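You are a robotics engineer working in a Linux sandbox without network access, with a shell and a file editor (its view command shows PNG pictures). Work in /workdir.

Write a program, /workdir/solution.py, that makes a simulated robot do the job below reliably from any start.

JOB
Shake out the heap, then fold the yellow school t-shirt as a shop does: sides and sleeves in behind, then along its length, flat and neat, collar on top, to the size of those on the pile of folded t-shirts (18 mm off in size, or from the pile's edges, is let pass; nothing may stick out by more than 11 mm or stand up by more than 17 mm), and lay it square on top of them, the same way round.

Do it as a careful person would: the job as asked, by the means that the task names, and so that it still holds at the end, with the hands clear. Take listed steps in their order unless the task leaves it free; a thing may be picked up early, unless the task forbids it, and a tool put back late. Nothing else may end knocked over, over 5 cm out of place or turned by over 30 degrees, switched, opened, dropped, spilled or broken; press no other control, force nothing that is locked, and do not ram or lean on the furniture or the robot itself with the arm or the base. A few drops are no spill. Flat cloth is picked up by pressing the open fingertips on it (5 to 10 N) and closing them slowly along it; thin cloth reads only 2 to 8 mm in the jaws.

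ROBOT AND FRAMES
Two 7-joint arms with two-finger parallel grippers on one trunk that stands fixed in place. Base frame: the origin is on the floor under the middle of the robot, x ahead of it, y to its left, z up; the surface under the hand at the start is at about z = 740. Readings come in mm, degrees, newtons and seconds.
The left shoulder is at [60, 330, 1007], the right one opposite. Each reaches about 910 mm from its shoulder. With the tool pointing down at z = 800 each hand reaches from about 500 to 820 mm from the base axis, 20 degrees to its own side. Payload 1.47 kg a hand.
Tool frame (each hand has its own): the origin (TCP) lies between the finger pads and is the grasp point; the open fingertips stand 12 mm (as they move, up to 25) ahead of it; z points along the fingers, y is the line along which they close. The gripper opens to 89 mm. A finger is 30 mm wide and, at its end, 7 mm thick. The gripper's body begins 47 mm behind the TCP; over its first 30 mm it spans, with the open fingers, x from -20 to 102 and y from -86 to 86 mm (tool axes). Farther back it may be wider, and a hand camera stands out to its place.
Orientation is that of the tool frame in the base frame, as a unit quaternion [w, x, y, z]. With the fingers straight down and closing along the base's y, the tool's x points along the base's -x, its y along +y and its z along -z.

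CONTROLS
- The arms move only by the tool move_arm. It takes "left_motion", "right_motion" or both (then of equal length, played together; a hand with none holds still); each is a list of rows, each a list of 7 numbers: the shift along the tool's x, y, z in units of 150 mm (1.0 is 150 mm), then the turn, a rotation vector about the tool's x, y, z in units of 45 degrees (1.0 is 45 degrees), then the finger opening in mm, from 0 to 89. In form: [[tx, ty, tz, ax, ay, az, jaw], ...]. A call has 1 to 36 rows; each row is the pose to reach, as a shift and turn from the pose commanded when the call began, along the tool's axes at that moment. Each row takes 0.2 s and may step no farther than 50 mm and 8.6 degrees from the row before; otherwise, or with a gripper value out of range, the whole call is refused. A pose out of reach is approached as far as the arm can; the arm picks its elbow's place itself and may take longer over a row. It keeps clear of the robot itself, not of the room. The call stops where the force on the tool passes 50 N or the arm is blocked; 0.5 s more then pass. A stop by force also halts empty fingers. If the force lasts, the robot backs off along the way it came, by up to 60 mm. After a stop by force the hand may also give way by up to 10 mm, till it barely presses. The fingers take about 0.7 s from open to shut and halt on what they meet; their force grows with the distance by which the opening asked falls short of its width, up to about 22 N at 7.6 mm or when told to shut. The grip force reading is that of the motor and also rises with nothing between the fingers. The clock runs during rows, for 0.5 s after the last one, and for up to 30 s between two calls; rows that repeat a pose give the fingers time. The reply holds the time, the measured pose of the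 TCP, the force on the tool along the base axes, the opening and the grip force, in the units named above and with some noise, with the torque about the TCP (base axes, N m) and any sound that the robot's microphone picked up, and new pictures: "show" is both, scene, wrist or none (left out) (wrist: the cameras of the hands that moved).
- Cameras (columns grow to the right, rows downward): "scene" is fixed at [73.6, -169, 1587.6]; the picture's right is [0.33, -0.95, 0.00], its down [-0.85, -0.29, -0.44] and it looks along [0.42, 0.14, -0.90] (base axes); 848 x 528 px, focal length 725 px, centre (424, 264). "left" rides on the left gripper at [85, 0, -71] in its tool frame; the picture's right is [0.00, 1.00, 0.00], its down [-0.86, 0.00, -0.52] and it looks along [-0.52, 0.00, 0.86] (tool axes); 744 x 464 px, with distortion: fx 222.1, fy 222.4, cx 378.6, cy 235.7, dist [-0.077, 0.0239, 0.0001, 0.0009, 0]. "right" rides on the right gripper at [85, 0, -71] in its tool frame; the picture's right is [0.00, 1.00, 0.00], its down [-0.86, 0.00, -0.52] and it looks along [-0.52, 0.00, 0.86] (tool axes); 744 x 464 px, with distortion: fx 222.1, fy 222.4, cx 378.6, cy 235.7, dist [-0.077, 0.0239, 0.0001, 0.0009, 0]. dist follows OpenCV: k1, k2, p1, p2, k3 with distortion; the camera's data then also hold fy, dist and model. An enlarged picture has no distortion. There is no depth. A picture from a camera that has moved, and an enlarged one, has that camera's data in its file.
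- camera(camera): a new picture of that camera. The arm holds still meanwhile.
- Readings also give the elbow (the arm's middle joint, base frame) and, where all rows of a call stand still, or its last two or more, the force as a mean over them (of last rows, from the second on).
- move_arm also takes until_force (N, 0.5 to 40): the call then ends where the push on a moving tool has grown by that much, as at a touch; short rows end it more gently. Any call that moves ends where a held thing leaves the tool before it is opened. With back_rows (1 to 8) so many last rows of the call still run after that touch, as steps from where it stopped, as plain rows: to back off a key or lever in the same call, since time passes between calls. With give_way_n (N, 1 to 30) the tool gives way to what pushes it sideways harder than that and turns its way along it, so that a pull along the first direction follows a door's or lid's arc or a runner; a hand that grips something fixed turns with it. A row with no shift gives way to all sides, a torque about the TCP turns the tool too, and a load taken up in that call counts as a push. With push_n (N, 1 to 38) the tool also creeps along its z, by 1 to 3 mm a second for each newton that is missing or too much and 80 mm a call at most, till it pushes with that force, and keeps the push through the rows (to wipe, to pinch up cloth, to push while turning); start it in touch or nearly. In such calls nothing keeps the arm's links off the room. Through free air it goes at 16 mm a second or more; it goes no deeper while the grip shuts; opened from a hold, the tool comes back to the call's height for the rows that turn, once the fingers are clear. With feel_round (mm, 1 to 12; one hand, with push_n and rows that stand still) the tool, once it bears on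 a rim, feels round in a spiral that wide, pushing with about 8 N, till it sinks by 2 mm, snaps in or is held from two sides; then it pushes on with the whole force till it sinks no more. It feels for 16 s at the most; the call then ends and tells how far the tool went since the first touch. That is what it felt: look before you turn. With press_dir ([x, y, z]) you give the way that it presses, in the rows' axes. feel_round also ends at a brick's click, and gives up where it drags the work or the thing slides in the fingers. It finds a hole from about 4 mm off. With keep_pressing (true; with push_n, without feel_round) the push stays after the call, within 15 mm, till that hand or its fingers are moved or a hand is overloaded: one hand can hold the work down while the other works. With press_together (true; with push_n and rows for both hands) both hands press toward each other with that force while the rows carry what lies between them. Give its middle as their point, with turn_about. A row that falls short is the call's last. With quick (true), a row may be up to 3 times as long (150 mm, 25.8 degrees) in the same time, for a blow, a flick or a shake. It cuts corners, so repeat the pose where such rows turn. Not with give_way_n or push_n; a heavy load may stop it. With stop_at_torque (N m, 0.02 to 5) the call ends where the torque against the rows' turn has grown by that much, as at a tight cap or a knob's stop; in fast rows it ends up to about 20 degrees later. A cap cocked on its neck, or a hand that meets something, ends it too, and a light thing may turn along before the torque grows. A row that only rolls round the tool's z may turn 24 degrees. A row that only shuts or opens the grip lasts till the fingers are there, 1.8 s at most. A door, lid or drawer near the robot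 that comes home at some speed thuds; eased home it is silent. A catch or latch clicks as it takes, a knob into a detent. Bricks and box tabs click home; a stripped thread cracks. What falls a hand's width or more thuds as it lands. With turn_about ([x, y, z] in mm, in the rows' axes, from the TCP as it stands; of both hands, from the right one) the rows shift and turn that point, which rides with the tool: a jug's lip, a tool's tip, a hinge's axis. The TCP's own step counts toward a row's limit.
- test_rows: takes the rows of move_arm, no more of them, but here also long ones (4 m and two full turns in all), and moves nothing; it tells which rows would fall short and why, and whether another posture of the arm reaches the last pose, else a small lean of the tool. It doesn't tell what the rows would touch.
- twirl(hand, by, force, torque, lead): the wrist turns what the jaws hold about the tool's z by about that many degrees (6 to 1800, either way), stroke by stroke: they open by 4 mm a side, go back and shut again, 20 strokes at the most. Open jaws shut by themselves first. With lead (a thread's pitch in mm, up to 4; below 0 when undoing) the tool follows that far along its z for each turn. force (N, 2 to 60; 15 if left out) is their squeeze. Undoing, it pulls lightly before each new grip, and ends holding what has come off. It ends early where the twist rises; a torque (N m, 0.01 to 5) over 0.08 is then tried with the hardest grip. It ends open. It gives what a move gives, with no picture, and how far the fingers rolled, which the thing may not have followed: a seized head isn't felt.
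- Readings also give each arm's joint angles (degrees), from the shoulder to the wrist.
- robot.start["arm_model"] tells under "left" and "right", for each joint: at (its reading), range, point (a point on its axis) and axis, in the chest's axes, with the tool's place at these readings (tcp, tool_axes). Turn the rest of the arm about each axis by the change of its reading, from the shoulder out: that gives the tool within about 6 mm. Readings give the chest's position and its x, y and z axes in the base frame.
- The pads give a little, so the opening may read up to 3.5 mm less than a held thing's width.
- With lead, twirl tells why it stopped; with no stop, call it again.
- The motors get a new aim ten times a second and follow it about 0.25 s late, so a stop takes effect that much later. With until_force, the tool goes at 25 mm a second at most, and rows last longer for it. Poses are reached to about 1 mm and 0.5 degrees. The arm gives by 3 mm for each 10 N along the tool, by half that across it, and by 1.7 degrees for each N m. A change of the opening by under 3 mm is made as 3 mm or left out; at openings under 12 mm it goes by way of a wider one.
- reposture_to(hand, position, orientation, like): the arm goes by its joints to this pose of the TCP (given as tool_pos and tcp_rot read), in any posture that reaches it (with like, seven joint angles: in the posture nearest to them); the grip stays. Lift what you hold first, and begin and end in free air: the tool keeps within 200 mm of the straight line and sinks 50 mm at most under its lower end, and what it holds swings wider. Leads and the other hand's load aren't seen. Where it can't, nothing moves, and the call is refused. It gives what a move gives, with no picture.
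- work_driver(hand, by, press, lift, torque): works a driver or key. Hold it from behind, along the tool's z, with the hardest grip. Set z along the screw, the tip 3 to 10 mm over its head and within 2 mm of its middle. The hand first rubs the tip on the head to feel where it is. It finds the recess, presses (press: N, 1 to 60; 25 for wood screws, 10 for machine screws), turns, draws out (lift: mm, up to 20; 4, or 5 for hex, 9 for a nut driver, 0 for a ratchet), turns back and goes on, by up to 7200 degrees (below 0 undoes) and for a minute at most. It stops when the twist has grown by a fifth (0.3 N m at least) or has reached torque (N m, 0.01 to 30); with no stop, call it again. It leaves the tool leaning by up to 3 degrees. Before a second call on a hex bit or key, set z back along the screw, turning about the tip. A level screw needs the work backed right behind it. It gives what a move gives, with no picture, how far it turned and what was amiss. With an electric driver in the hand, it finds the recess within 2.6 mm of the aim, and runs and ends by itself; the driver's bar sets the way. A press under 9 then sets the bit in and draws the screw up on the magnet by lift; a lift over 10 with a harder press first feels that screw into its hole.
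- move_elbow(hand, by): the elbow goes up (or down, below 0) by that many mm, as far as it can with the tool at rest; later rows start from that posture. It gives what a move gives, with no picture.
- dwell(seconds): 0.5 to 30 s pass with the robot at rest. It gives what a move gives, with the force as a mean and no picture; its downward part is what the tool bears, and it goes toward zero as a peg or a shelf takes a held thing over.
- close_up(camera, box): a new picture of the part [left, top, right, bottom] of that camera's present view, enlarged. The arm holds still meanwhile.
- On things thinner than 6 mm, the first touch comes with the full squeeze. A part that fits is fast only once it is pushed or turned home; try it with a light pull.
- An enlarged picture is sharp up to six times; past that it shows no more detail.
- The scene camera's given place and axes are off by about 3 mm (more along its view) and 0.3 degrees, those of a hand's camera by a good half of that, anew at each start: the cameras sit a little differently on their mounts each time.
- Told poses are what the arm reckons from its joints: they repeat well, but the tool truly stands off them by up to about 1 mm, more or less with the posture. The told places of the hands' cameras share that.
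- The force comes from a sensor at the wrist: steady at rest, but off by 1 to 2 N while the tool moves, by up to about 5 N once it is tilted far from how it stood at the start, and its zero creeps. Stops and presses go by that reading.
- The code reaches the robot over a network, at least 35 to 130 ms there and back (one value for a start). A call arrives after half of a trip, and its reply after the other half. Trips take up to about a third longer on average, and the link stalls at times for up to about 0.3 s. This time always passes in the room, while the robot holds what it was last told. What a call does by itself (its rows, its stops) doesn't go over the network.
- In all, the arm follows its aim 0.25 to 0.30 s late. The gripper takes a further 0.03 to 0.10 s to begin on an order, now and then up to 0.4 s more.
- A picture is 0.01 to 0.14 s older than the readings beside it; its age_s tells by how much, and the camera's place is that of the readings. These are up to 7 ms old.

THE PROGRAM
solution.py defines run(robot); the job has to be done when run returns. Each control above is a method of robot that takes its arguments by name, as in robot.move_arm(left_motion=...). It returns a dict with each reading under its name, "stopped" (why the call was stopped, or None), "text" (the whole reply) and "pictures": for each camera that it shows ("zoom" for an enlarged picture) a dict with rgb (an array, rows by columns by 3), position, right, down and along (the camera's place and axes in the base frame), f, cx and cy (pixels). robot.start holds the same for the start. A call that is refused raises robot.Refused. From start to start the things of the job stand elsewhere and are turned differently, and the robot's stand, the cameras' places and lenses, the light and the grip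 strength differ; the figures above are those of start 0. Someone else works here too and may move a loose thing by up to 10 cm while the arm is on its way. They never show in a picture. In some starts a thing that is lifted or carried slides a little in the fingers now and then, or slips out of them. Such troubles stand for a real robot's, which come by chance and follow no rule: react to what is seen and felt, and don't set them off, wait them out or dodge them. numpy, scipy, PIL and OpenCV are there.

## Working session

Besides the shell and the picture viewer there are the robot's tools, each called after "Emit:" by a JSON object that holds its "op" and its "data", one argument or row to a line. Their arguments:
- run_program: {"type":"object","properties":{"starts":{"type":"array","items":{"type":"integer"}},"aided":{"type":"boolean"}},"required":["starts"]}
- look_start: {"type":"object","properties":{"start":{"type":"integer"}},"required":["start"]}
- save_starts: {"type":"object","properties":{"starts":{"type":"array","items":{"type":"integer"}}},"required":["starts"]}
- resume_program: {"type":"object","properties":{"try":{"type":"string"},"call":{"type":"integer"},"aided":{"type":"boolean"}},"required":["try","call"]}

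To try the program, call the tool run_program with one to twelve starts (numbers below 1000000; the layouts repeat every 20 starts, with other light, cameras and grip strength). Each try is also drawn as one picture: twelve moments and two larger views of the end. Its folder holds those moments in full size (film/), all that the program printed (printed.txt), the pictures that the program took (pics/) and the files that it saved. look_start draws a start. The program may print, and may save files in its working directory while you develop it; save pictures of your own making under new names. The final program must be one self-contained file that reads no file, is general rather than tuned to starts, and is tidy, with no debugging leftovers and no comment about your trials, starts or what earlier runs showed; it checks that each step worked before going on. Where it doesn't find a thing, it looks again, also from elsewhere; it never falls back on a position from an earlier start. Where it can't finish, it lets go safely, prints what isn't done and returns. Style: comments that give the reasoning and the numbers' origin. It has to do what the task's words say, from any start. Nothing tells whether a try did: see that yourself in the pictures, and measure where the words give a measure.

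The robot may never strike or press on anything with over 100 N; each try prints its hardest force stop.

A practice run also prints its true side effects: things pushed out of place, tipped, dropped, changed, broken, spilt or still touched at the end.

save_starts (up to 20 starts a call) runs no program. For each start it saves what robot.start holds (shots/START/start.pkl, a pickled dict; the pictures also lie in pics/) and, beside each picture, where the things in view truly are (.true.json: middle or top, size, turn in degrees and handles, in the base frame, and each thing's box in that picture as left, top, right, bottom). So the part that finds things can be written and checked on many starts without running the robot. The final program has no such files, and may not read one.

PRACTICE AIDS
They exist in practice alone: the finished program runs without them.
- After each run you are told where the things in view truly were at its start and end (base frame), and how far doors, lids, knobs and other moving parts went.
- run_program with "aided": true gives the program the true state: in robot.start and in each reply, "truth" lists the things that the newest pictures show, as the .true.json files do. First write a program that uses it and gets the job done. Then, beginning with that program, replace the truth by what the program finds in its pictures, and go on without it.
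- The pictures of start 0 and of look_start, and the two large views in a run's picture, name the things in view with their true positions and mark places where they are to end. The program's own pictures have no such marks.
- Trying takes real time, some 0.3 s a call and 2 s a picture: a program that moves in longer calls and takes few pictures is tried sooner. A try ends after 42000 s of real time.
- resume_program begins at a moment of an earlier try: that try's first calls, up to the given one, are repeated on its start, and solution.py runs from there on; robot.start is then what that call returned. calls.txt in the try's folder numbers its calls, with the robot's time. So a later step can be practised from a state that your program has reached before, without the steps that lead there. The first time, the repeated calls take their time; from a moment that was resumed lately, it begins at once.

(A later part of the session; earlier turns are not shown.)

```bash
cd /workdir; cat dev/p3_moves.py
```

```text
# --------------------------------------------------------------------- moves

def stand_back(arms, before, poses):
    """Finish the given legs, which let go of the cloth, and go on to the poses."""
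    try:
        arms.go(*before, leg(poses, QUICK))
    except Setback:
        let_go(arms)
        arms.go(leg(poses, QUICK))
    if not arms.exact:
        arms.reposture()


def survey(arms, before=()):
    """Look at the shirt with both hands."""
    stand_back(arms, before, {hand: view_pose(hand) for hand in HANDS})
    for box in ([170, 0, 590, 265], [0, 0, 744, 464]):  # the work area; all in sight
        try:
            return Shirt([arms.zoom(hand, box) for hand in HANDS])
        except Setback:
            continue
    raise Setback("the shirt is not in sight")


def look_down(arms, xy, z, radius, before=()):
    """Look from above with the right hand."""
    stand_back(arms, before, {"right": pose("right", np.add(xy, [0, 10]), 1100, OUTWARD["right"], 89),
                              "left": view_pose("left", y=450)})
    return arms.zoom_on("right", xy, z, radius)


class Grip:
    """A pinch at an edge. One pad stays at spot, on the cloth; the other starts on
    the table beyond the edge and sweeps the cloth up against it, so that the rest
    lies still. The hand tilts so that the outer finger is the lower one: on an
    upright hand it would pass over the edge, as the inner one rests on the cloth.
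    Astride a loose tip, both pads close on spot."""

    def __init__(self, hand, spot, inward, jaw, tilt=6., astride=False):
        self.hand, self.spot, self.inward = hand, np.array(spot, float), unit(inward)
        self.jaw, self.tilt, self.astride = jaw, tilt, astride
        # Aiming 2 mm under the table presses with about 5 N. Close to its shoulder
        # the arm is so stiff that it bounces on the bare table, so there it only grazes.
        self.height = np.interp(norm(self.spot - SHOULDER[hand][:2]), [420, 520], [-.2, -2])
        self.yaw = None

    def yaws(self):
        """The yaws that close the fingers along inward and that the wrist can take."""
        yaws = heading(self.inward) + 90 + 180 * np.arange(-4, 4)
        return [yaw for yaw in yaws if abs(winding(self.hand, self.spot, yaw)) < 165]

    def pose(self, jaw, up=0.):
        # Wide fingers grow longer as they close, faster than the arm follows.
        up += min(1.2, 24.6 - tip_length(jaw)) if jaw > 40 else 0
        middle = self.spot if self.astride else self.spot - self.inward * jaw / 2
        q = tips_at(self.hand, middle, self.height + up, self.yaw, jaw, self.tilt * self.inward)
        q[2] += (jaw / 2 + 4) * np.sin(np.radians(max(q[4:6] @ self.inward, 0)))
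        return q


def pinch_legs(grips, parked):
    """The legs to just over the cloth, those that sweep it up, and those that
    squeeze it, which is done off the table."""
    def all_at(share, up=0.):
        return {g.hand: g.pose(share * g.jaw, up) for g in grips}

    return ([leg(all_at(1, 75) | parked, QUICK), leg(all_at(1, 7))],
            [leg(all_at(1), rows=2), leg(all_at(2 / 3)), leg(all_at(1 / 3, 1))],
            [leg(all_at(0, 3)), leg(), leg(all_at(0, 8))])


def pinch(arms, grips, before=(), parked=None, then=list):
    """Take the cloth and lift it a little. Where the grips have no yaw yet, they
    get those that keep the arms apart, also in the legs that then() gives."""
    parked = parked or {}

    def cost(yaws):
        for grip, yaw in zip(grips, yaws):
            grip.yaw = yaw
        gap = arms.gap([*before, *itertools.chain(*pinch_legs(grips, parked)), *then()])
        return sum(abs(g.yaw - .9 * OUTWARD[g.hand]) for g in grips) - 10 * min(gap, 40)

    if grips[0].yaw is None:
        cost(min(itertools.product(*[grip.yaws() for grip in grips]), key=cost))
    log('PINCH', TAG[0], [(g.hand, g.spot.round().tolist(), round(g.yaw), g.pose(g.jaw)[4:6].round().tolist()) for g in grips])  #D
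    for _ in range(3):
        down, sweep, squeeze = pinch_legs(grips, parked)
        arms.go(*before, *down)
        log('PRESS', TAG[0], [arms.reply[g.hand + '_contact_force'][2] for g in grips])  #D
        arms.go(*sweep, *squeeze, until_force=20)
        if arms.reply["stopped"]:
            log('BOUNCE', TAG[0])  #D
            arms.go(*squeeze)
        log('HELD', TAG[0], [arms.reply[g.hand + '_opening'] for g in grips])  #D
        before, grips = (), [grip for grip in grips if not arms.holds(grip.hand)]
        if not grips:
            return
        log('EMPTY', [g.hand for g in grips])  #D
        for grip in grips:  # press harder and bite deeper
            grip.spot += -14 * left_of(grip.inward) if grip.astride else 6 * grip.inward
            grip.height -= .4
    raise Setback("the fingers closed on nothing")


def release_legs(arms, onward, height, stroke, rise):
    """Open on the spot, so that nothing is dragged, and then wider with the
    trailing finger in place. The edge that stood between the pads stays
    standing, so that finger then strokes it down, onward and a little higher."""
    def moved(distance, up):
        poses = {}
        for hand, direction in onward.items():
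            q = arms.aim[hand]
            tips = q[:3] + orientation(q[3], q[4:6])[:, 2] * tip_length(q[6])
            poses[hand] = tips_at(hand, tips[:2] + direction * distance, height + up, q[3], 34, q[4:6])
        return poses

    return [leg({hand: arms.aim[hand] + [0, 0, 0, 0, 0, 0, 20] for hand in onward}),
            leg(moved(17, rise / 2)), leg(moved(17 + stroke, rise), rows=2),
            leg(moved(20 + stroke, 70), QUICK)]


def let_go(arms):
    """After a setback: put down on the table what is still held aloft, and rise."""
    holding = [hand for hand in HANDS if arms.holds(hand)]
    if any(arms.aim[hand][2] > TABLE + 140 for hand in holding):
        places = {hand: (480, WORK_Y + 170 * SIDE[hand] * (len(holding) - 1)) for hand in holding}
        aside = {hand: view_pose(hand, y=WORK_Y + 400 * SIDE[hand])
                 for hand in HANDS if hand not in holding}
        try:
            arms.go(leg(aside | {hand: arms.at(hand) for hand in holding}, 90),
                    leg({h: arms.at(h, xy, max(arms.aim[h][2], 1000), OUTWARD[h])
                         for h, xy in places.items()}, 90),
                    leg({h: arms.at(h, xy, TABLE + 90, OUTWARD[h]) for h, xy in places.items()}))
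        except Setback as why:
            print("While putting the shirt down:", why)
    try:
        arms.go(leg({hand: np.r_[arms.aim[hand][:6], 50] for hand in HANDS}, rows=2),
                leg({hand: np.r_[q[:2], max(q[2], 950), q[3:6], 50] for hand, q in arms.aim.items()}))
        # Open hands that pull on each other have the cloth hooked on their fingers.
        if all(abs(arms.reply[hand + "_contact_force"][1]) > 5 for hand in HANDS):
            slack = abreast(arms, 480, 1000, 110, jaw=20)
            arms.go(leg(slack), *shake(slack, 3))
    except Setback as why:
        print("While letting go:", why)


def shake(poses, times):
    low = {hand: q - [0, 0, 120, 0, 0, 0, 0] for hand, q in poses.items()}
    return [leg(low, QUICK), leg(poses, QUICK), leg()] * times


def abreast(arms, x, z, half_span, yaws=OUTWARD, jaw=0):
    y = max(WORK_Y, half_span - 240)  # the pile lies beyond y = -270
    return {h: arms.at(h, (x, y + SIDE[h] * half_span), z, yaws[h], jaw) for h in HANDS}


# ---------------------------------------------------------- opening the shirt

def tip_grip(hand, tip, inward):
    return Grip(hand, tip + 18 * inward, left_of(inward), 56, tilt=0, astride=True)


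def shake_out(arms, tip, inward):
    """Hung from one corner, the shirt has the opposite corner lowest. Dragged
    down onto the table it shows that corner as a tail. Held by both, it unfolds."""
    tag('tip')  #D
    pinch(arms, [tip_grip("left", tip, inward)], parked={"right": view_pose("right", y=-480)})
    high = {"left": arms.at("left", (440, -80), TABLE + 640, 250)}  # its diagonal is 600
    held = np.array([420., 490.])
    arms.go(leg({"left": arms.at("left", z=1000)}, 100), leg(high, 120), *shake(high, 2), leg(),
            leg({"left": arms.at("left", (440, -170), TABLE + 510, 250)}, 90),
            leg({"left": arms.at("left", held, TABLE + 90, 270),
                 "right": view_pose("right", 430, -150)}, 80))
    arms.check_hold(["left"])
    tag('tail')  #D
    shirt = Shirt([arms.zoom("right", [150, 0, 610, 285])])
    # Beyond y = 320 the cloth rises to the left hand.
    grip = tip_grip("right", *shirt.tip(norm(shirt.cells - held) * (shirt.cells[:, 1] < 320)))
    pinch(arms, [grip])
    half = min(norm(grip.spot - held) / 2, 290)
    arms.go(leg(abreast(arms, 480, 1150, half), 100))
    arms.check_hold(HANDS)
    # 3 N makes it taut, and is far from what pulls it out of the fingers.
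    arms.go(leg(abreast(arms, 480, 1150, min(half + 130, 330)), 6), until_force=3)
    arms.check_hold(HANDS)
    half = norm(arms.aim["left"][:2] - arms.aim["right"][:2]) / 2 - 5
    log('stretched to', 2 * half)  #D
    arms.go(*shake(abreast(arms, 480, 1150, half - 7), 2), leg(abreast(arms, 740, 1100, half), 90),
            leg(abreast(arms, 340, TABLE + 45, half), 70),
            leg(abreast(arms, 340, TABLE + 45, half, jaw=60)))
    return [leg({hand: arms.at(hand, z=880) for hand in HANDS}, QUICK)]


def hang_and_lay(arms, grips, length, away, stroke):
    """Lift the shirt by two places of one end, shake it and lay it out along x,
    its other end first. length is what hangs below the fingers."""
    half = norm(grips[0].spot - grips[1].spot) / 2 + 4
    middle = (grips[0].spot + grips[1].spot) / 2
    # The shirt is to lie from x = 245, which keeps the hands off the trunk, to 735.
    begin, onward = (205, 1) if away else (785, -1)
    low, drop = TABLE + tip_length(0) + 7, length + 20

    def legs():
        # The pinches are turned so that the line between them lies along y.
        turn = wrap(90 - heading(grips[0].spot - grips[1].spot))
        yaws = {grip.hand: grip.yaw + turn for grip in grips}

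        def at(x, z):
            return abreast(arms, x, z, half, yaws)

        hanging = at(470, TABLE + length + 70)
        lifted = {g.hand: pose(g.hand, g.spot + .3 * ([470, WORK_Y] - middle), 930, g.yaw, 0)
                  for g in grips}
        # The hands come down in a slight bow. Straight down the slope would crumple
        # the tail; a fuller bow would make it slide on and leave a pleat.
        down = [leg(at(begin + onward * (length + 20) * (done + .6 * done * (1 - done)),
                       low + drop * (1 - done)), QUICK) for done in np.linspace(.1, 1, 10)]
        return [leg(lifted, 80), leg(hanging, 100), *shake(hanging, 2), leg(at(begin, low + drop), 90),
                leg(), *down, leg(at(begin + onward * (length + 50), low), 15)]  # 30 mm pull it taut

    pinch(arms, grips, then=legs)
    arms.go(*legs())
    arms.check_hold(HANDS)
    legs = release_legs(arms, {hand: np.array([onward, 0.]) for hand in HANDS}, 7, stroke, 1)
    # A finger may be inside the hem; it comes out only if the hands give slack.
    clear = {hand: q + [0, -14 * SIDE[hand], 0, 0, 0, 0, 0] for hand, q in legs[-1][0].items()}
    return [*legs[:-1], leg(clear, QUICK),
            leg({hand: q + [0, -10 * SIDE[hand], 90, 0, 0, 0, 0] for hand, q in clear.items()}, QUICK)]


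def left_first(spots):
    return zip(HANDS, sorted(spots, key=lambda spot: -spot[1]))


def in_reach(grips):
    """Whether both hands can take their grips, side by side and off the trunk."""
    return (abs(unit(grips[0].spot - grips[1].spot)[1]) > .35
            and all(norm(g.spot - SHOULDER[g.hand][:2]) < 760 and g.spot[0] > 250 for g in grips))


def shoulder_grips(shirt, fit):
    spots = [shirt.rim_near(fit.place((64, 190 * k)), fit.turned((-.89, .45 * k))) + 26 * fit.axis
             for k in (1, -1)]
    return [Grip(hand, spot, fit.axis, 44) for hand, spot in left_first(spots)]


def hem_grips(shirt, hem):
    """Near the side seams, where a pinch takes front and back alike. After a
    deeper bite the hem would stay turned back when the shirt is turned over."""
    spots = [shirt.rim_near(hem.place((0, k * (hem.width / 2 - 23))), hem.axis) - VAR['bite'] * hem.axis
             for k in (1, -1)]
    return [Grip(hand, spot, -hem.axis, 36) for hand, spot in left_first(spots)]


def outward_of(fit, hand):
    """The direction from the shirt's middle line to that hand's side."""
    return left_of(fit.axis) * np.sign(fit.axis[0]) * SIDE[hand]


def edge_at(shirt, fit, hand, down):
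    """How far the cloth reaches out on that hand's side, so far below the collar."""
    cells = shirt.cells[abs(fit.local(shirt.cells)[:, 0] - down) < 12]
    if not len(cells):
        raise Setback("the shirt is not where it was")
    return ((cells - fit.origin) @ outward_of(fit, hand)).max()


def lies_spread(shirt, fits, slack):
    """Whether body, shoulders and both sleeves lie as those of the flat shirt."""
    fit = fits["body"]
    aside = fit.local(shirt.cells)[:, 1]
    log('FLAT length', length_of(shirt, fit), 'span', aside.min(), aside.max(), 'outside', fit.outside, 'mid', fit.place((LENGTH / 2, 0)))  #D
    return (1 - fit.shown < .15 * slack and 1 - fits["top"].shown < .25 * slack
            and HALF[:, 1].max() - min(aside.max(), -aside.min()) < 25 * slack
            and fit.outside < 5000 * slack)


def length_of(shirt, fit):
    cells = fit.local(shirt.cells)
    return np.percentile(cells[abs(cells[:, 1]) < 120, 0], 99.8)


def open_up(arms, pile):
    """Take the best hold that the cloth offers, till it lies ready to be folded.
    Hung from its hem and laid down on its other face, the shirt falls smooth and
    its sleeves fall outward. Hung from its shoulders it shows the whole hem."""
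    legs, history, deadline = [], [], arms.clock + OPENING_TIME
    history += ['hem'] * (arms.clock > 40)  #D
    while arms.clock < deadline:
        tag('look')  #D
        shirt = survey(arms, legs)
        fits, hem = fit_parts(shirt), find_hem(shirt)
        log('FIT', {k: (round(float(f.shown), 2), round(wrap(f.angle))) for k, f in fits.items()}, hem and (round(hem.width), round(hem.bow), round(hem.angle)), history)  #D
        # A shirt that has been laid out often is as flat as it will get.
        fit, slack = fits["body"], max(1, (history.count("hem") - 1) / 2)
        on_face = "hem" in history and lies_spread(shirt, fits, slack) and not shirt.face_up(fit)
        if (on_face and abs(length_of(shirt, fit) - LENGTH) < 14 * slack and abs(fit.axis[0]) > .97
                and norm(fit.place((LENGTH / 2, 0)) - [490, WORK_Y]) < 45):
            return shirt, fit
        top = fits["top"] if fits["top"].shown > .75 else None
        by_top = top and history[-2:] != ["top"] * 2 and in_reach(shoulder_grips(shirt, top))
        by_hem = hem and history[-3:] != ["hem"] * 3 and in_reach(hem_grips(shirt, hem))
        try:
            if by_hem and not (by_top and (on_face or hem.width < 295)):
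                history.append("hem")
                tag('hem')  #D
                legs = hang_and_lay(arms, hem_grips(shirt, hem), LENGTH - 22, hem.axis[0] < 0, 22)
            elif by_top:
                history.append("top")
                tag('shoulders')  #D
                legs = hang_and_lay(arms, shoulder_grips(shirt, top), LENGTH - 90, top.axis[0] < 0, 22)
            else:
                history.append("shake")
                legs = shake_out(arms, *loose_tip(shirt, pile, history.count("shake")))
        except Setback as why:
            print("Opening the shirt:", why)
            log('SETBACK', why)  #D
            let_go(arms)
            legs = []
    raise Setback("the shirt would not lie flat")


def loose_tip(shirt, pile, attempt):
    """What sticks out of a heap is mostly a sleeve. A tangle that has been held
    by two corners loosens from a third, so later attempts go round its far side."""
    offsets = shirt.cells - shirt.centre
    scores = norm(offsets) if attempt == 1 else offsets @ way((-45, 45, 0)[(attempt - 2) % 3])
    free = ~pile.covers(shirt.cells, 45) & (shirt.cells[:, 0] > 265)
    return shirt.tip(np.where(free, scores, -1e6))


# ------------------------------------------------------------------- folding

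def mirrored(grip, crease):
    return grip.spot + 2 * ((crease - grip.spot) @ grip.inward) * grip.inward


def arcs(grips, goals, heights, rows):
    """A little flatter than half circles, which would drag the rest."""
    legs = []
    for angle in np.linspace(0, np.pi, rows + 1)[1:]:
        done, poses = (1 - np.cos(angle)) / 2, {}
        for grip, goal, height in zip(grips, goals, heights):
            span = goal - grip.spot
            up = 12 + (height - 12) * done + .42 * (span @ grip.inward) * np.sin(angle)
            poses[grip.hand] = tips_at(grip.hand, grip.spot + done * span, up, grip.yaw, 0)
        legs.append(leg(poses, QUICK))
    return legs


def fold_over(arms, grips, goals, height, stroke, rise, rows, before=()):
    """Carry each grip over in an arc and lay it down at its goal."""
    hands = [grip.hand for grip in grips]
    parked = {hand: view_pose(hand, y=WORK_Y + 370 * SIDE[hand]) for hand in HANDS if hand not in hands}
    heights = [height] * len(grips)
    pinch(arms, grips, before, parked, lambda: arcs(grips, goals, heights, rows))
    arms.go(*arcs(grips, goals, heights, rows))
    for h in hands: arms.zoom(h, (250, 130, 510, 330))  #D
    arms.check_hold(hands)
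    return release_legs(arms, {grip.hand: grip.inward for grip in grips}, height, stroke, rise)


def side_grip(shirt, fit, hand, part):
    """At the hem's corner, or in the middle of the sleeve's end, on that hand's side."""
    out = outward_of(fit, hand)
    if part == "hem":
        down, bite = length_of(shirt, fit) - 34, 25
    else:
        cells = shirt.cells[fit.local(shirt.cells)[:, 0] < 250]
        # The sleeve's tip is a corner that points out and a little toward the collar.
        tip = cells[np.argmax(cells @ (out - .2 * fit.axis))]
        down, bite = fit.local(tip)[0] + 45, 29
    return Grip(hand, fit.place((down, 0)) + (edge_at(shirt, fit, hand, down) - bite) * out, -out, bite + 16)


def fold_sides(arms, shirt, fit, width):
    """The hem's corners go first: they set the crease that the sleeves follow.
    That draws the sleeves 40 mm toward the hem, so each goes to the mirror image
    of where it lay before; else the side would be slack and bulge."""
    crease = width / 2
    goals = {(hand, part): mirrored(side_grip(shirt, fit, hand, part),
                                    fit.origin + crease * outward_of(fit, hand))
             for hand in HANDS for part in ("hem", "sleeve")}
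    for part, down, height, rows in (("hem", 430, 11, 5), ("sleeve", 160, 15, 7)):
        for attempt in range(4):
            hands = [hand for hand in HANDS if edge_at(shirt, fit, hand, down) > crease + 28]
            if not hands:
                break
            if attempt == 3:
                raise Setback("a side would not stay folded")
            legs = []
            for hand in hands:
                tag(part + 'fold')  #D
                grip = side_grip(shirt, fit, hand, part)
                goal = goals.pop((hand, part), mirrored(grip, fit.origin - crease * grip.inward))
                log('GOAL', fit.local(grip.spot), fit.local(goal))  #D
                try:
                    legs = fold_over(arms, [grip], [goal], height, 22, 3, rows, legs)
                except Setback as why:
                    print("Folding a side:", why)
                    log('SETBACK', why)  #D
                    let_go(arms)
                    legs = []
            tag(part + 's')  #D
            shirt = survey(arms, legs)
    strip = Box(shirt, fit.angle)
    log('WIDTHS', [(round(edge_at(shirt, fit, 'left', d)), round(edge_at(shirt, fit, 'right', d))) for d in range(50, 451, 50)])  #D
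    if abs(strip.size[1] - width) > 30 or abs(strip.size[0] - LENGTH) > 50:
        raise Setback("the sides are not folded to size")
    return shirt, strip


def fold_length(arms, shirt, strip):
    """Bring the collar end over, which turns the front up and the flaps inside."""
    cells = strip.local(shirt.cells)
    hem = strip.size[0] / 2
    collar = np.percentile(cells[abs(cells[:, 1]) < 75, 0], .15)
    # The collar's tips stop just short of the hem, which makes a straight edge.
    crease = strip.place(((collar + hem - 6) / 2, 0))
    shoulders = cells[abs(cells[:, 0] - collar - 55) < 15, 1]
    spots = [strip.place((cells[abs(cells[:, 1] - aside) < 4, 0].min() + VAR['shoulder'], aside))
             for aside in (shoulders.min() + 19, shoulders.max() - 19)]
    grips = [Grip(hand, spot, strip.axis, 42, tilt=8) for hand, spot in left_first(spots)]
    tag('length')  #D
    legs = fold_over(arms, grips, [mirrored(grip, crease) for grip in grips], 21, 22, 7, 8)
    tag('folded')  #D
    return look_at_bundle(arms, Frame(strip.place((hem / 2, 0)), strip.angle), 0, legs)


def look_at_bundle(arms, guess, floor, before=()):
    """The bundle's rounded edges show at half its thickness of some 22 mm."""
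    level = TABLE + floor + 11
    shirt = Shirt([look_down(arms, guess.origin, level, 260, before)], level)
    return shirt, Box(shirt, guess.angle)


# -------------------------------------------------------------------- towing

# Pulled by a corner, the bundle trails as if on a wheel this far behind the grip.
# The stiff fold is lifted more than the side, which moves that wheel 6 degrees
# off the diagonal, toward the collar.
WHEELBASE, TRAIL = 120., -6.
BITE = 42.
NEAR_RIGHT = np.array([-1., -1.])  # the corner of the fold that leads to the pile


def tow_path(start, goal, pile):
    """Places and turns of a grip that tows from one frame (grip's place, direction
    from the bundle's middle to it) to another. The wheel runs on a cubic curve;
    the one is chosen that steers least and keeps the bundle's flanks from
    striking the pile before its raised corner is over it."""
    t, best = np.linspace(0, 1, 50)[:, None], None
    first, last = start.place((-WHEELBASE, 0)), goal.place((-WHEELBASE, 0))
    pulls = (60, 120, 200, 320, 460, 620, 800)
    for straight, out, into in itertools.product((60, 120, 180, 240, 300), pulls, pulls):
        knee, a, b = last - straight * goal.axis, out * start.axis, into * goal.axis
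        curve = (first + (3 * t ** 2 - 2 * t ** 3) * (knee - first)
                 + (t ** 3 - 2 * t ** 2 + t) * a + (t ** 3 - t ** 2) * b)
        slope = 6 * (t - t ** 2) * (knee - first) + (3 * t ** 2 - 4 * t + 1) * a + (3 * t ** 2 - 2 * t) * b
        wheel = np.vstack([curve, np.linspace(knee, last, 11)[1:]])
        angles = np.degrees(np.unwrap(np.arctan2(slope[:, 1], slope[:, 0])))
        angles = np.r_[angles, np.full(10, angles[-1])]
        places = wheel + WHEELBASE * way(angles).T
        run = np.r_[0, np.cumsum(norm(np.diff(places, axis=0)))]
        steer = np.degrees(np.arctan2(WHEELBASE * abs(np.radians(np.diff(angles))),
                                      norm(np.diff(wheel, axis=0)))).max()
        strike = overhang = 0.
        for flank in (135, -135):
            arrivals = []
            for back in (45, 90, 140, 200):
                edge = places + BITE * way(angles).T + back * way(angles - TRAIL + flank).T
                over = pile.covers(edge, 8)
                arrivals.append(run[np.argmax(over)] if over.any() else run[-1] + back)
                overhang = max(overhang, TABLE_LOW[0] + 15 - edge[:, 0].min(),
                               edge[:, 0].max() + 10 - TABLE_HIGH[0])
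            strike += np.maximum(0, 15 - np.diff(arrivals[:3])).sum()
        stretch = max(0, norm(places - SHOULDER["right"][:2]).max() - 715)
        cost = (run[-1] / 10 - straight / 8 + max(0, steer - 35) ** 2 / 10 + stretch / 2
                + 2 * strike + overhang)
        if best is None or cost < best[0]:
            best = cost, run, places, angles
            info = straight, out, into, 'steer', round(steer), 'stretch', round(stretch), 'strike', round(strike), 'over', round(overhang), 'run', round(run[-1])  #D
    _, run, places, angles = best
    log('TOW', *info)  #D
    steps = np.linspace(0, run[-1], int(run[-1] / 26) + 2)[1:]
    return (np.stack([np.interp(steps, run, c) for c in places.T], 1),
            np.interp(steps, run, angles) - angles[0])


def plan_tow(bundle, spot, pile):
    own = bundle.local(spot)
    log('own', own)  #D
    # The pinch draws the corner out, so the bundle follows some 15 mm late.
    return tow_path(Frame(spot, bundle.angle + heading(own) + TRAIL),
                    Frame(pile.place(own + [-12, -4]), pile.angle + heading(own) + TRAIL), pile)


def tow(arms, shirt, bundle, pile):
    out = unit(bundle.turned(NEAR_RIGHT))
    corner = shirt.rim[np.argmax(shirt.rim @ out - .3 * abs((shirt.rim - bundle.corner(NEAR_RIGHT)) @ left_of(out)))]
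    grip = Grip("right", corner - (BITE - 5) * out, -out, 52, tilt=8)
    places, turns = plan_tow(bundle, grip.spot, pile)
    grip.yaw = min(grip.yaws(), key=lambda yaw: max(abs(winding("right", xy, yaw + turn))
                                                    for xy, turn in zip(places, turns)))
    tag('tow')  #D
    arms.aim["right"] = grip.pose(grip.jaw, 170)
    arms.reposture(["right"])
    pinch(arms, [grip])
    # Low over the table, up to twice the pile's height before its edge, and down
    # again over the last 230 mm.
    away = norm(np.maximum(abs(pile.local(places)) - pile.size / 2 - 6, 0))
    to_go = 26. * np.arange(len(places))[::-1]
    heights = np.where(np.cumsum(away == 0) > 0,
                       np.interp(to_go, [0, 60, 230], [pile.HEIGHT + 12, pile.HEIGHT + 21, 80]),
                       np.interp(away, [50, 130], [80, 16]))
    arms.go(*[leg({"right": tips_at("right", xy, up, grip.yaw + turn, 0)}, QUICK)
              for xy, up, turn in zip(places, heights, turns)])
    peek(arms, 'right', 'arrived', (150, 60, 610, 400))  #D
    arms.check_hold(["right"])
    return release_legs(arms, {"right": unit(pile.turned(NEAR_RIGHT))}, pile.HEIGHT + 14, BITE - 6, 7)


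CENTRE = np.array([3., 2.])
```

```bash
cd /workdir; cat dev/p4_job.py; cat dev/mock3.py
```

```text
# ------------------------------------------------------------------- the job

OPENING_TIME = 175.  # s
#D<
K = int(os.environ.get('K', START % 12))
VAR = dict(bite=24, shoulder=24)
#D>


def find_pile(arms, near=None, before=()):
    """Look over the table's right part, and once more from right above the pile."""
    places = [(450, -470), (680, -470), (450, -250), (450, -620)]
    for place in ([] if near is None else [near]) + places:
        try:
            for _ in range(3):
                legs, before = before, ()
                tag('pile')  #D
                pile = Pile(look_down(arms, place, Pile.LEVEL, 300, legs))
                if pile.whole and norm(pile.origin - place) < 130:
                    return pile
                place = pile.origin
        except Setback:
            continue
    raise Setback("the pile was not found")


def stack(arms, shirt, bundle, pile):
    legs = tow(arms, shirt, bundle, pile)
    for attempt in range(1):
        tag('placed')  #D
        shirt, bundle = look_at_bundle(arms, pile, pile.HEIGHT, legs)
        pile.follow(shirt.pictures[0])
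        cells = pile.local(shirt.cells) - CENTRE
        log('RESULT off', pile.local(bundle.origin) - CENTRE, 'turn', wrap(bundle.angle - pile.angle), 'size', bundle.size, 'bulge', bundle.bulge, 'extent', cells.min(0), cells.max(0))  #D
        print('off', (pile.local(bundle.origin) - CENTRE).round(), 'turn', round(wrap(bundle.angle - pile.angle)), 'size', bundle.size.round(), 'bulge', round(bundle.bulge))  #D
#D<
        tag('stereo'); arms.go(leg({'right': pose('right', pile.origin + [130, 35], 1100, -270, 89)}, QUICK)); arms.zoom_on('right', pile.origin, 790, 260)
        legs = []
        for p in ((60, 85), (-65, 85), (-65, -85), (60, -85)):
            at = lambda up: leg({'right': tips_at('right', bundle.place(p), pile.HEIGHT + up, pile.angle - 270, 60)}, QUICK if up > 50 else 20)
            legs += [at(65), at(8), leg(), at(65)]
#D>


def job(arms):
    arms.reposture()
    pile = find_pile(arms)
    shirt, fit = open_up(arms, pile)
    # The pile's main edges lie 4 mm inside its full outline on either side.
    shirt, strip = fold_sides(arms, shirt, fit, pile.size[1] + 4)
    shirt, bundle = fold_length(arms, shirt, strip)
    pile = find_pile(arms, pile.origin)
    stack(arms, shirt, bundle, pile)


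def run(robot):
    arms = Arms(robot)
    log('VAR', VAR)  #D
    try:
        job(arms)
    except Setback as why:
        print("Not done:", why)
        let_go(arms)
#D<
    except Exception as e:
        print('failed', repr(e)[:200]); log(traceback.format_exc())
#D>
"""Dry run with canned shirt outlines drawn into the cameras."""
import sys,os; sys.path.insert(0,'/workdir/dev')
from mock import *
import cv2, build
g={}; exec(build.src,g); Frame=g['Frame']; O=g['OUTLINE']
case=int(os.environ.get('CASE',0)); ST=int(os.environ.get('ST',0)); Y=g['WORK_Y']
def placed(P,a,c): return Frame(c,a).place(np.asarray(P,float)-[244,0])
rect=lambda a,b,w=106:np.array([(a,-w),(a,w),(b,w),(b,-w)],float)
disc=np.array([(165+37*np.cos(a),37*np.sin(a)) for a in np.linspace(0,6.2,20)])
import json,glob
T=sum((json.load(open(x))['things'] for x in glob.glob(f'/workdir/shots/{ST%20}/**/*.true.json',recursive=True)),[]); B=[t for t in T if 'blue' in t['name']][0]
PILE=Frame(B['centre'][:2],B['yaw']+90); A0=(2,183)[case]; C=np.array((490,Y))
class M(Mock):
    looks=0; n=0; tow=None
    def scene(s):
        t=g['TAG'][0]; badge=None; z=743; s.stitch=None
        if t=='look':
            k=s.looks//2; s.looks+=1
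            if k==0: poly=placed(rect(130,330,100),40,(420,-70))
            elif k==1:
                poly=placed([(122,269),(47,150),(11,70),(0,59),(12,0),(0,-59),(11,-70),(47,-150),(122,-269),(218,-211),(208,-179),(487,-176)],138,(390,Y))
                if case==0: badge=placed(disc,138,(390,Y))
            elif k==2: poly=placed([(122,269),(218,211),(208,179),(487,176),(487,-176),(208,-179),(218,-211),(122,-269)],A0-7,((465,545)[case],Y)); s.stitch=placed([(472,176),(472,-176)],A0-7,((465,545)[case],Y))
            else: poly=placed(O,A0,C)
        elif t=='tail': poly=np.array([(420,490),(480,200),(450,-100),(360,200)],float)
        elif t=='hems': poly=placed([(12,0),(0,59),(47,150),(150,255),(240,195),(240,170),(370,108),(488,106),(488,-106),(370,-108),(240,-170),(240,-195),(150,-255),(47,-150),(0,-59)],A0,C)
        elif t in('sleeves','pairs','pairfold','sleevefold','length'): poly=placed(rect(3,488),A0,C)
        elif t in('unstroked','folded','stereo','pile') and s.looks and not s.tow: poly=placed(rect(250,488),A0,C); z=751
        elif t=='arrived': s.tow=1; poly=placed(rect(125,363),0,PILE.origin); z=751
        elif s.tow: poly=placed(rect(125,363),PILE.angle+3,PILE.origin+[12,5]); z=792
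        else: poly=placed(rect(130,330,100),40,(420,-70))
        return poly,badge,z
    def pic(s,cam,box):
        w,x,y,z=s.st[cam+'_tcp_rot']; R=Rot.from_quat([x,y,z,w]).as_matrix()
        p=dict(position=np.array(s.st[cam+'_tool_pos'])+R@[85,0,-71],right=R@[0,1,0],down=R@[-.856,0,-.517],along=R@[-.517,0,.856])
        k=744/(box[2]-box[0]); p.update(f=222*k,cx=(378-box[0])*k,cy=(236-box[1])*k); H=int((box[3]-box[1])*k)
        im=np.zeros((H,744,3),'u1'); im[:]=(110,140,160)
        def pts(P,z): u,v=g['project'](p,np.c_[P,np.full(len(P),z)]); return np.c_[u,v].clip(-9999,9999).round().astype('i4')
        cv2.fillPoly(im,[pts(PILE.place(rect(-118,110,102)-[0,3]),772)],(50,90,180))
        a=np.arange(-44,45.); cv2.polylines(im,[pts(PILE.place(np.c_[115-70+28*(a/44)**2,a]),779)],False,(40,75,150),2)
        poly,badge,z=s.scene(); cv2.fillPoly(im,[pts(poly,z)],(230,200,40))
        if s.stitch is not None: cv2.polylines(im,[pts(s.stitch,z)],False,(170,140,30),2)
        if badge is not None: cv2.fillPoly(im,[pts(badge,z)],(50,70,180))
        p['rgb']=im; return p
    def close_up(s,camera,box): return dict(s.st,pictures={'zoom':s.pic(camera,box)},truth=None)
    def reposture_to(s,hand,position,orientation,like):
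        s.st[hand+'_tool_pos']=position; s.st[hand+'_tcp_rot']=orientation; s.st['clock']+=1.5; return dict(s.st)
    def move_arm(s,**k):
        s.st['stopped']=None; return super().move_arm(**k)
m=M(ST%20); old=g['log']
def log(*a):
    if a[0]=='planned': m.mid=a[1:]
    if not os.environ.get('Q') or a[0] in os.environ['Q'].split(',') or 'Trace' in str(a[0]): old(*a)
g['log']=log; g['run'](m); print('clock',round(m.st['clock']))
```

```bash
cd /workdir; cat dev/v.py; cat dev/r.py | head -40; ls runs | tail -30 | tr '\n' ' '; for d in runs/014_*; do echo $d; grep -h "^FIT" $d/log.txt | sed 's/FIT //; s/\[.*//' | tr '\n' ';' | sed "s/'//g; s/{top: //g; s/body: //g; s/}//g"; echo; done
```

```text
"""v.py RUN starts tagregex cols [scale]: tagged pictures, rectified (pairs merged)"""
import sys; sys.path.insert(0,'/workdir/dev')
from sheet import *
def shots(n,s,rx):
    fs=[f for f in sorted(glob.glob(f'runs/{n:03d}_start{s}/z_*.png')) if re.fullmatch(rx,os.path.basename(f).split('_')[2])]; out=[]
    for f in fs:
        k=int(os.path.basename(f).split('_')[1])
        if out and len(out[-1])==1 and out[-1][0].endswith('left.png') and f.endswith('right.png') and int(os.path.basename(out[-1][0]).split('_')[1])==k-1 and out[-1][0].split('_')[-2]==f.split('_')[-2]: out[-1].append(f)
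        else: out.append([f])
    return out
def draw(fs,sc,box=(200,800,-270,410),z=744):
    ims=[ortho(load(f),z,*box,s=sc) for f in fs]
    if len(ims)==2:
        m=[i[i.min(2)>0].mean(0) for i in ims]; ims[1]=np.clip(ims[1]*(m[0]/m[1]),0,255).astype('u1'); c=int((box[3]-70)/sc); im=np.hstack([ims[0][:,:c],ims[1][:,c:]])
    else: im=ims[0]
    im=np.ascontiguousarray(im); t=os.path.basename(fs[0]).split('_'); cv2.putText(im,fs[0].split('start')[1].split('/')[0]+' '+t[1]+' '+t[2],(2,12),0,.42,(255,255,255)); return im
if __name__=='__main__':
    n=int(sys.argv[1]); starts=[r.split('start')[1] for r in runs(n)] if sys.argv[2]=='all' else sys.argv[2].split(','); cols=int(sys.argv[4]); sc=float(sys.argv[5]) if len(sys.argv)>5 else 3.; ims=[]
    for s in starts:
        row=[draw(fs,sc) for fs in shots(n,s,sys.argv[3])]
        if cols>0: row=row[:cols]; row+=[np.zeros((5,5,3),'u1')]*(cols-len(row))
        ims+=row
    tile(ims,abs(cols))
"""r.py RUN start: the later stages of one try"""
import sys; sys.path.insert(0,'/workdir/dev')
from v import *
n,s=int(sys.argv[1]),int(sys.argv[2]); ims=[]
L=open(f'runs/{n:03d}_start{s}/log.txt').read(); B=[float(x) for x in re.search(r'BLUE \[(.*?), (.*?),',L).groups()]
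for f in shots(n,s,'sleeves')[-1:]: ims.append(draw(f,1.4,(220,760,-130,210)))
for f in shots(n,s,'folded'):
    m=[float(x) for x in re.search(r'SNAP folded.*mid \[(.*?), (.*?),',L).groups()]; ims.append(draw(f,.9,(m[0]-170,m[0]+170,m[1]-170,m[1]+170),755))
for f in shots(n,s,'placed'): ims.append(draw(f,.9,(B[0]-170,B[0]+170,B[1]-170,B[1]+170),795))
tile(ims,4)
011_start45 011_start46 011_start47 012_start48 012_start49 012_start50 012_start51 012_start52 012_start53 012_start54 012_start55 012_start56 012_start57 012_start58 012_start59 013_start3 014_start60 014_start61 014_start62 014_start63 014_start64 014_start65 014_start66 014_start67 014_start68 014_start69 014_start70 014_start71 015_start63 016_start62 runs/014_start60
(0.0, -137), (0.0, 109) None ;(0.62, -139), (0.42, -138) None ;(0.0, -136), (0.0, 74) None ;(0.33, -129), (0.12, 88) (308, 9, 57) ;(0.8, -167), (0.18, -174) (314, 15, -176) ;(0.82, -2), (0.41, 1) (312, 10, -2) ;(0.53, 175), (0.27, -179) (322, 11, 177) ;
runs/014_start61
(0.38, 154), (0.25, 154) None ;(0.0, 4), (0.58, 5) (344, 5, 5) ;
runs/014_start62
(0.38, -26), (0.25, -26) None ;(0.62, -137), (0.4, -140) None ;(1.0, -141), (0.42, -141) None ;(1.0, 180), (1.0, -179) (340, 5, 178) ;(1.0, 179), (1.0, -179) (348, 5, 179) ;(1.0, 0), (1.0, -1) (348, 3, -1) ;
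runs/014_start63
(0.42, 28), (0.28, 28) None ;(0.3, -73), (0.54, -74) (304, 14, 10) ;(0.36, 178), (0.24, 180) (372, 12, -91) ;(0.21, -126), (0.0, 90) None ;(0.33, -112), (0.0, 92) None ;(0.0, -63), (0.0, -67) (317, 19, -59) ;
runs/014_start64
(0.44, 28), (0.29, 28) None ;(0.36, 177), (0.29, -86) (289, 9, 12) ;(0.85, -179), (0.41, -178) (278, 3, 180) ;(0.21, -177), (0.85, 179) (328, 8, -178) ;(0.41, 174), (0.85, 179) (330, 11, -178) ;(0.44, 174), (0.83, 179) (337, 7, -177) ;(0.44, 174), (0.8, 180) (336, 10, -176) ;(1.0, -147), (0.42, -150) None ;(1.0, -179), (1.0, -180) (348, 6, 180) ;
runs/014_start65
(0.08, 44), (0.1, 63) None ;(0.1, 83), (0.42, -89) (331, 7, 9) ;(0.97, -179), (1.0, -180) (325, 12, -179) ;(0.97, -179), (1.0, -179) (330, 5, -179) ;(1.0, -179), (1.0, -179) (328, 8, -180) ;(0.95, 180), (1.0, 178) (326, 12, -179) ;(0.97, 179), (1.0, 178) (316, 12, -180) ;(0.97, 179), (1.0, 178) (319, 14, -179) ;(1.0, 179), (1.0, 178) (339, 8, 179) ;
runs/014_start66
(0.0, -137), (0.0, 109) None ;(0.33, 178), (0.22, -93) (281, 8, 11) ;(0.62, 177), (0.37, 175) (272, 4, 177) ;(0.62, 178), (0.35, 175) (271, 5, 176) ;(0.65, 177), (0.37, 175) (268, 7, 177) ;(0.0, -163), (0.0, -49) None ;(0.0, 95), (0.0, 109) None ;
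runs/014_start67
(0.38, 153), (0.25, 153) None ;(0.0, 8), (0.58, 9) (348, 6, 9) ;(0.97, -178), (1.0, -179) (340, 3, -178) ;(1.0, -178), (1.0, -179) (332, 4, -178) ;(0.97, -179), (1.0, -179) (327, 7, -178) ;(0.97, 179), (1.0, 179) (347, 7, 180) ;(0.97, 180), (1.0, 179) (327, 10, 180) ;(1.0, 179), (1.0, 178) (336, 13, -178) ;(1.0, 179), (1.0, 178) (330, 12, -179) ;(0.54, 177), (0.86, 179) (343, 7, -179) ;
runs/014_start68
(0.35, -26), (0.23, -26) None ;(0.78, -136), (0.4, -139) None ;(0.36, 177), (0.61, 168) (331, 9, 166) ;(0.23, 174), (0.7, 169) (332, 14, 166) ;(1.0, 1), (1.0, -1) (339, 4, 1) ;(1.0, 178), (1.0, -179) (335, 7, 179) ;(1.0, -178), (1.0, -177) (349, 3, -178) ;(1.0, -179), (1.0, -177) (347, 6, -178) ;
runs/014_start69
(0.38, 155), (0.25, 155) None ;(0.28, -164), (0.58, -90) (343, 7, 4) ;(0.79, -178), (1.0, -180) (338, 9, -179) ;(0.79, -178), (1.0, 180) (340, 12, -178) ;(0.79, -179), (1.0, -180) (324, 10, -179) ;(0.15, -176), (0.63, -178) (347, 4, -179) ;(0.18, -177), (0.63, -178) (341, 8, -179) ;(0.51, -180), (0.64, -178) (338, 7, -179) ;(0.18, -176), (0.64, -178) (339, 7, -179) ;(1.0, -139), (0.42, -141) None ;
runs/014_start70
(0.08, 45), (0.25, 156) None ;(0.4, 153), (0.0, -46) (336, 17, -43) ;(0.23, -141), (0.4, -121) None ;(0.0, -114), (0.12, -90) None ;(1.0, -138), (0.42, -138) None ;(1.0, 179), (1.0, -179) (332, 4, 178) ;(1.0, 179), (1.0, -180) (327, 9, 176) ;(1.0, 179), (1.0, -180) (322, 7, 177) ;
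runs/014_start71
(0.15, 64), (0.25, 155) None ;(0.28, -159), (0.58, 8) (346, 9, 7) ;(0.93, 177), (1.0, 179) (331, 7, 180) ;(1.0, 0), (1.0, -1) (338, 10, 0) ;(0.54, -179), (0.88, 179) (337, 9, -179) ;(0.9, 0), (0.88, -1) (352, 7, -1) ;(0.7, 1), (0.83, -3) (353, 4, 0) ;(1.0, -177), (1.0, -177) (344, 7, 179) ;(1.0, -177), (1.0, -177) (349, 18, -179) ;
```

```bash
cd /workdir; python dev/v.py 014 all look 9 0.5 >/dev/null 2>&1; python -c "
import cv2; print(cv2.imread('view/o.png').shape)"
```

```text
(14400, 12240, 3)
```

```bash
cd /workdir; python dev/v.py 014 all look 10 4 >/dev/null 2>&1; python -c "
import cv2; print(cv2.imread('view/o.png').shape)"
```

```text
(1800, 1700, 3)
```

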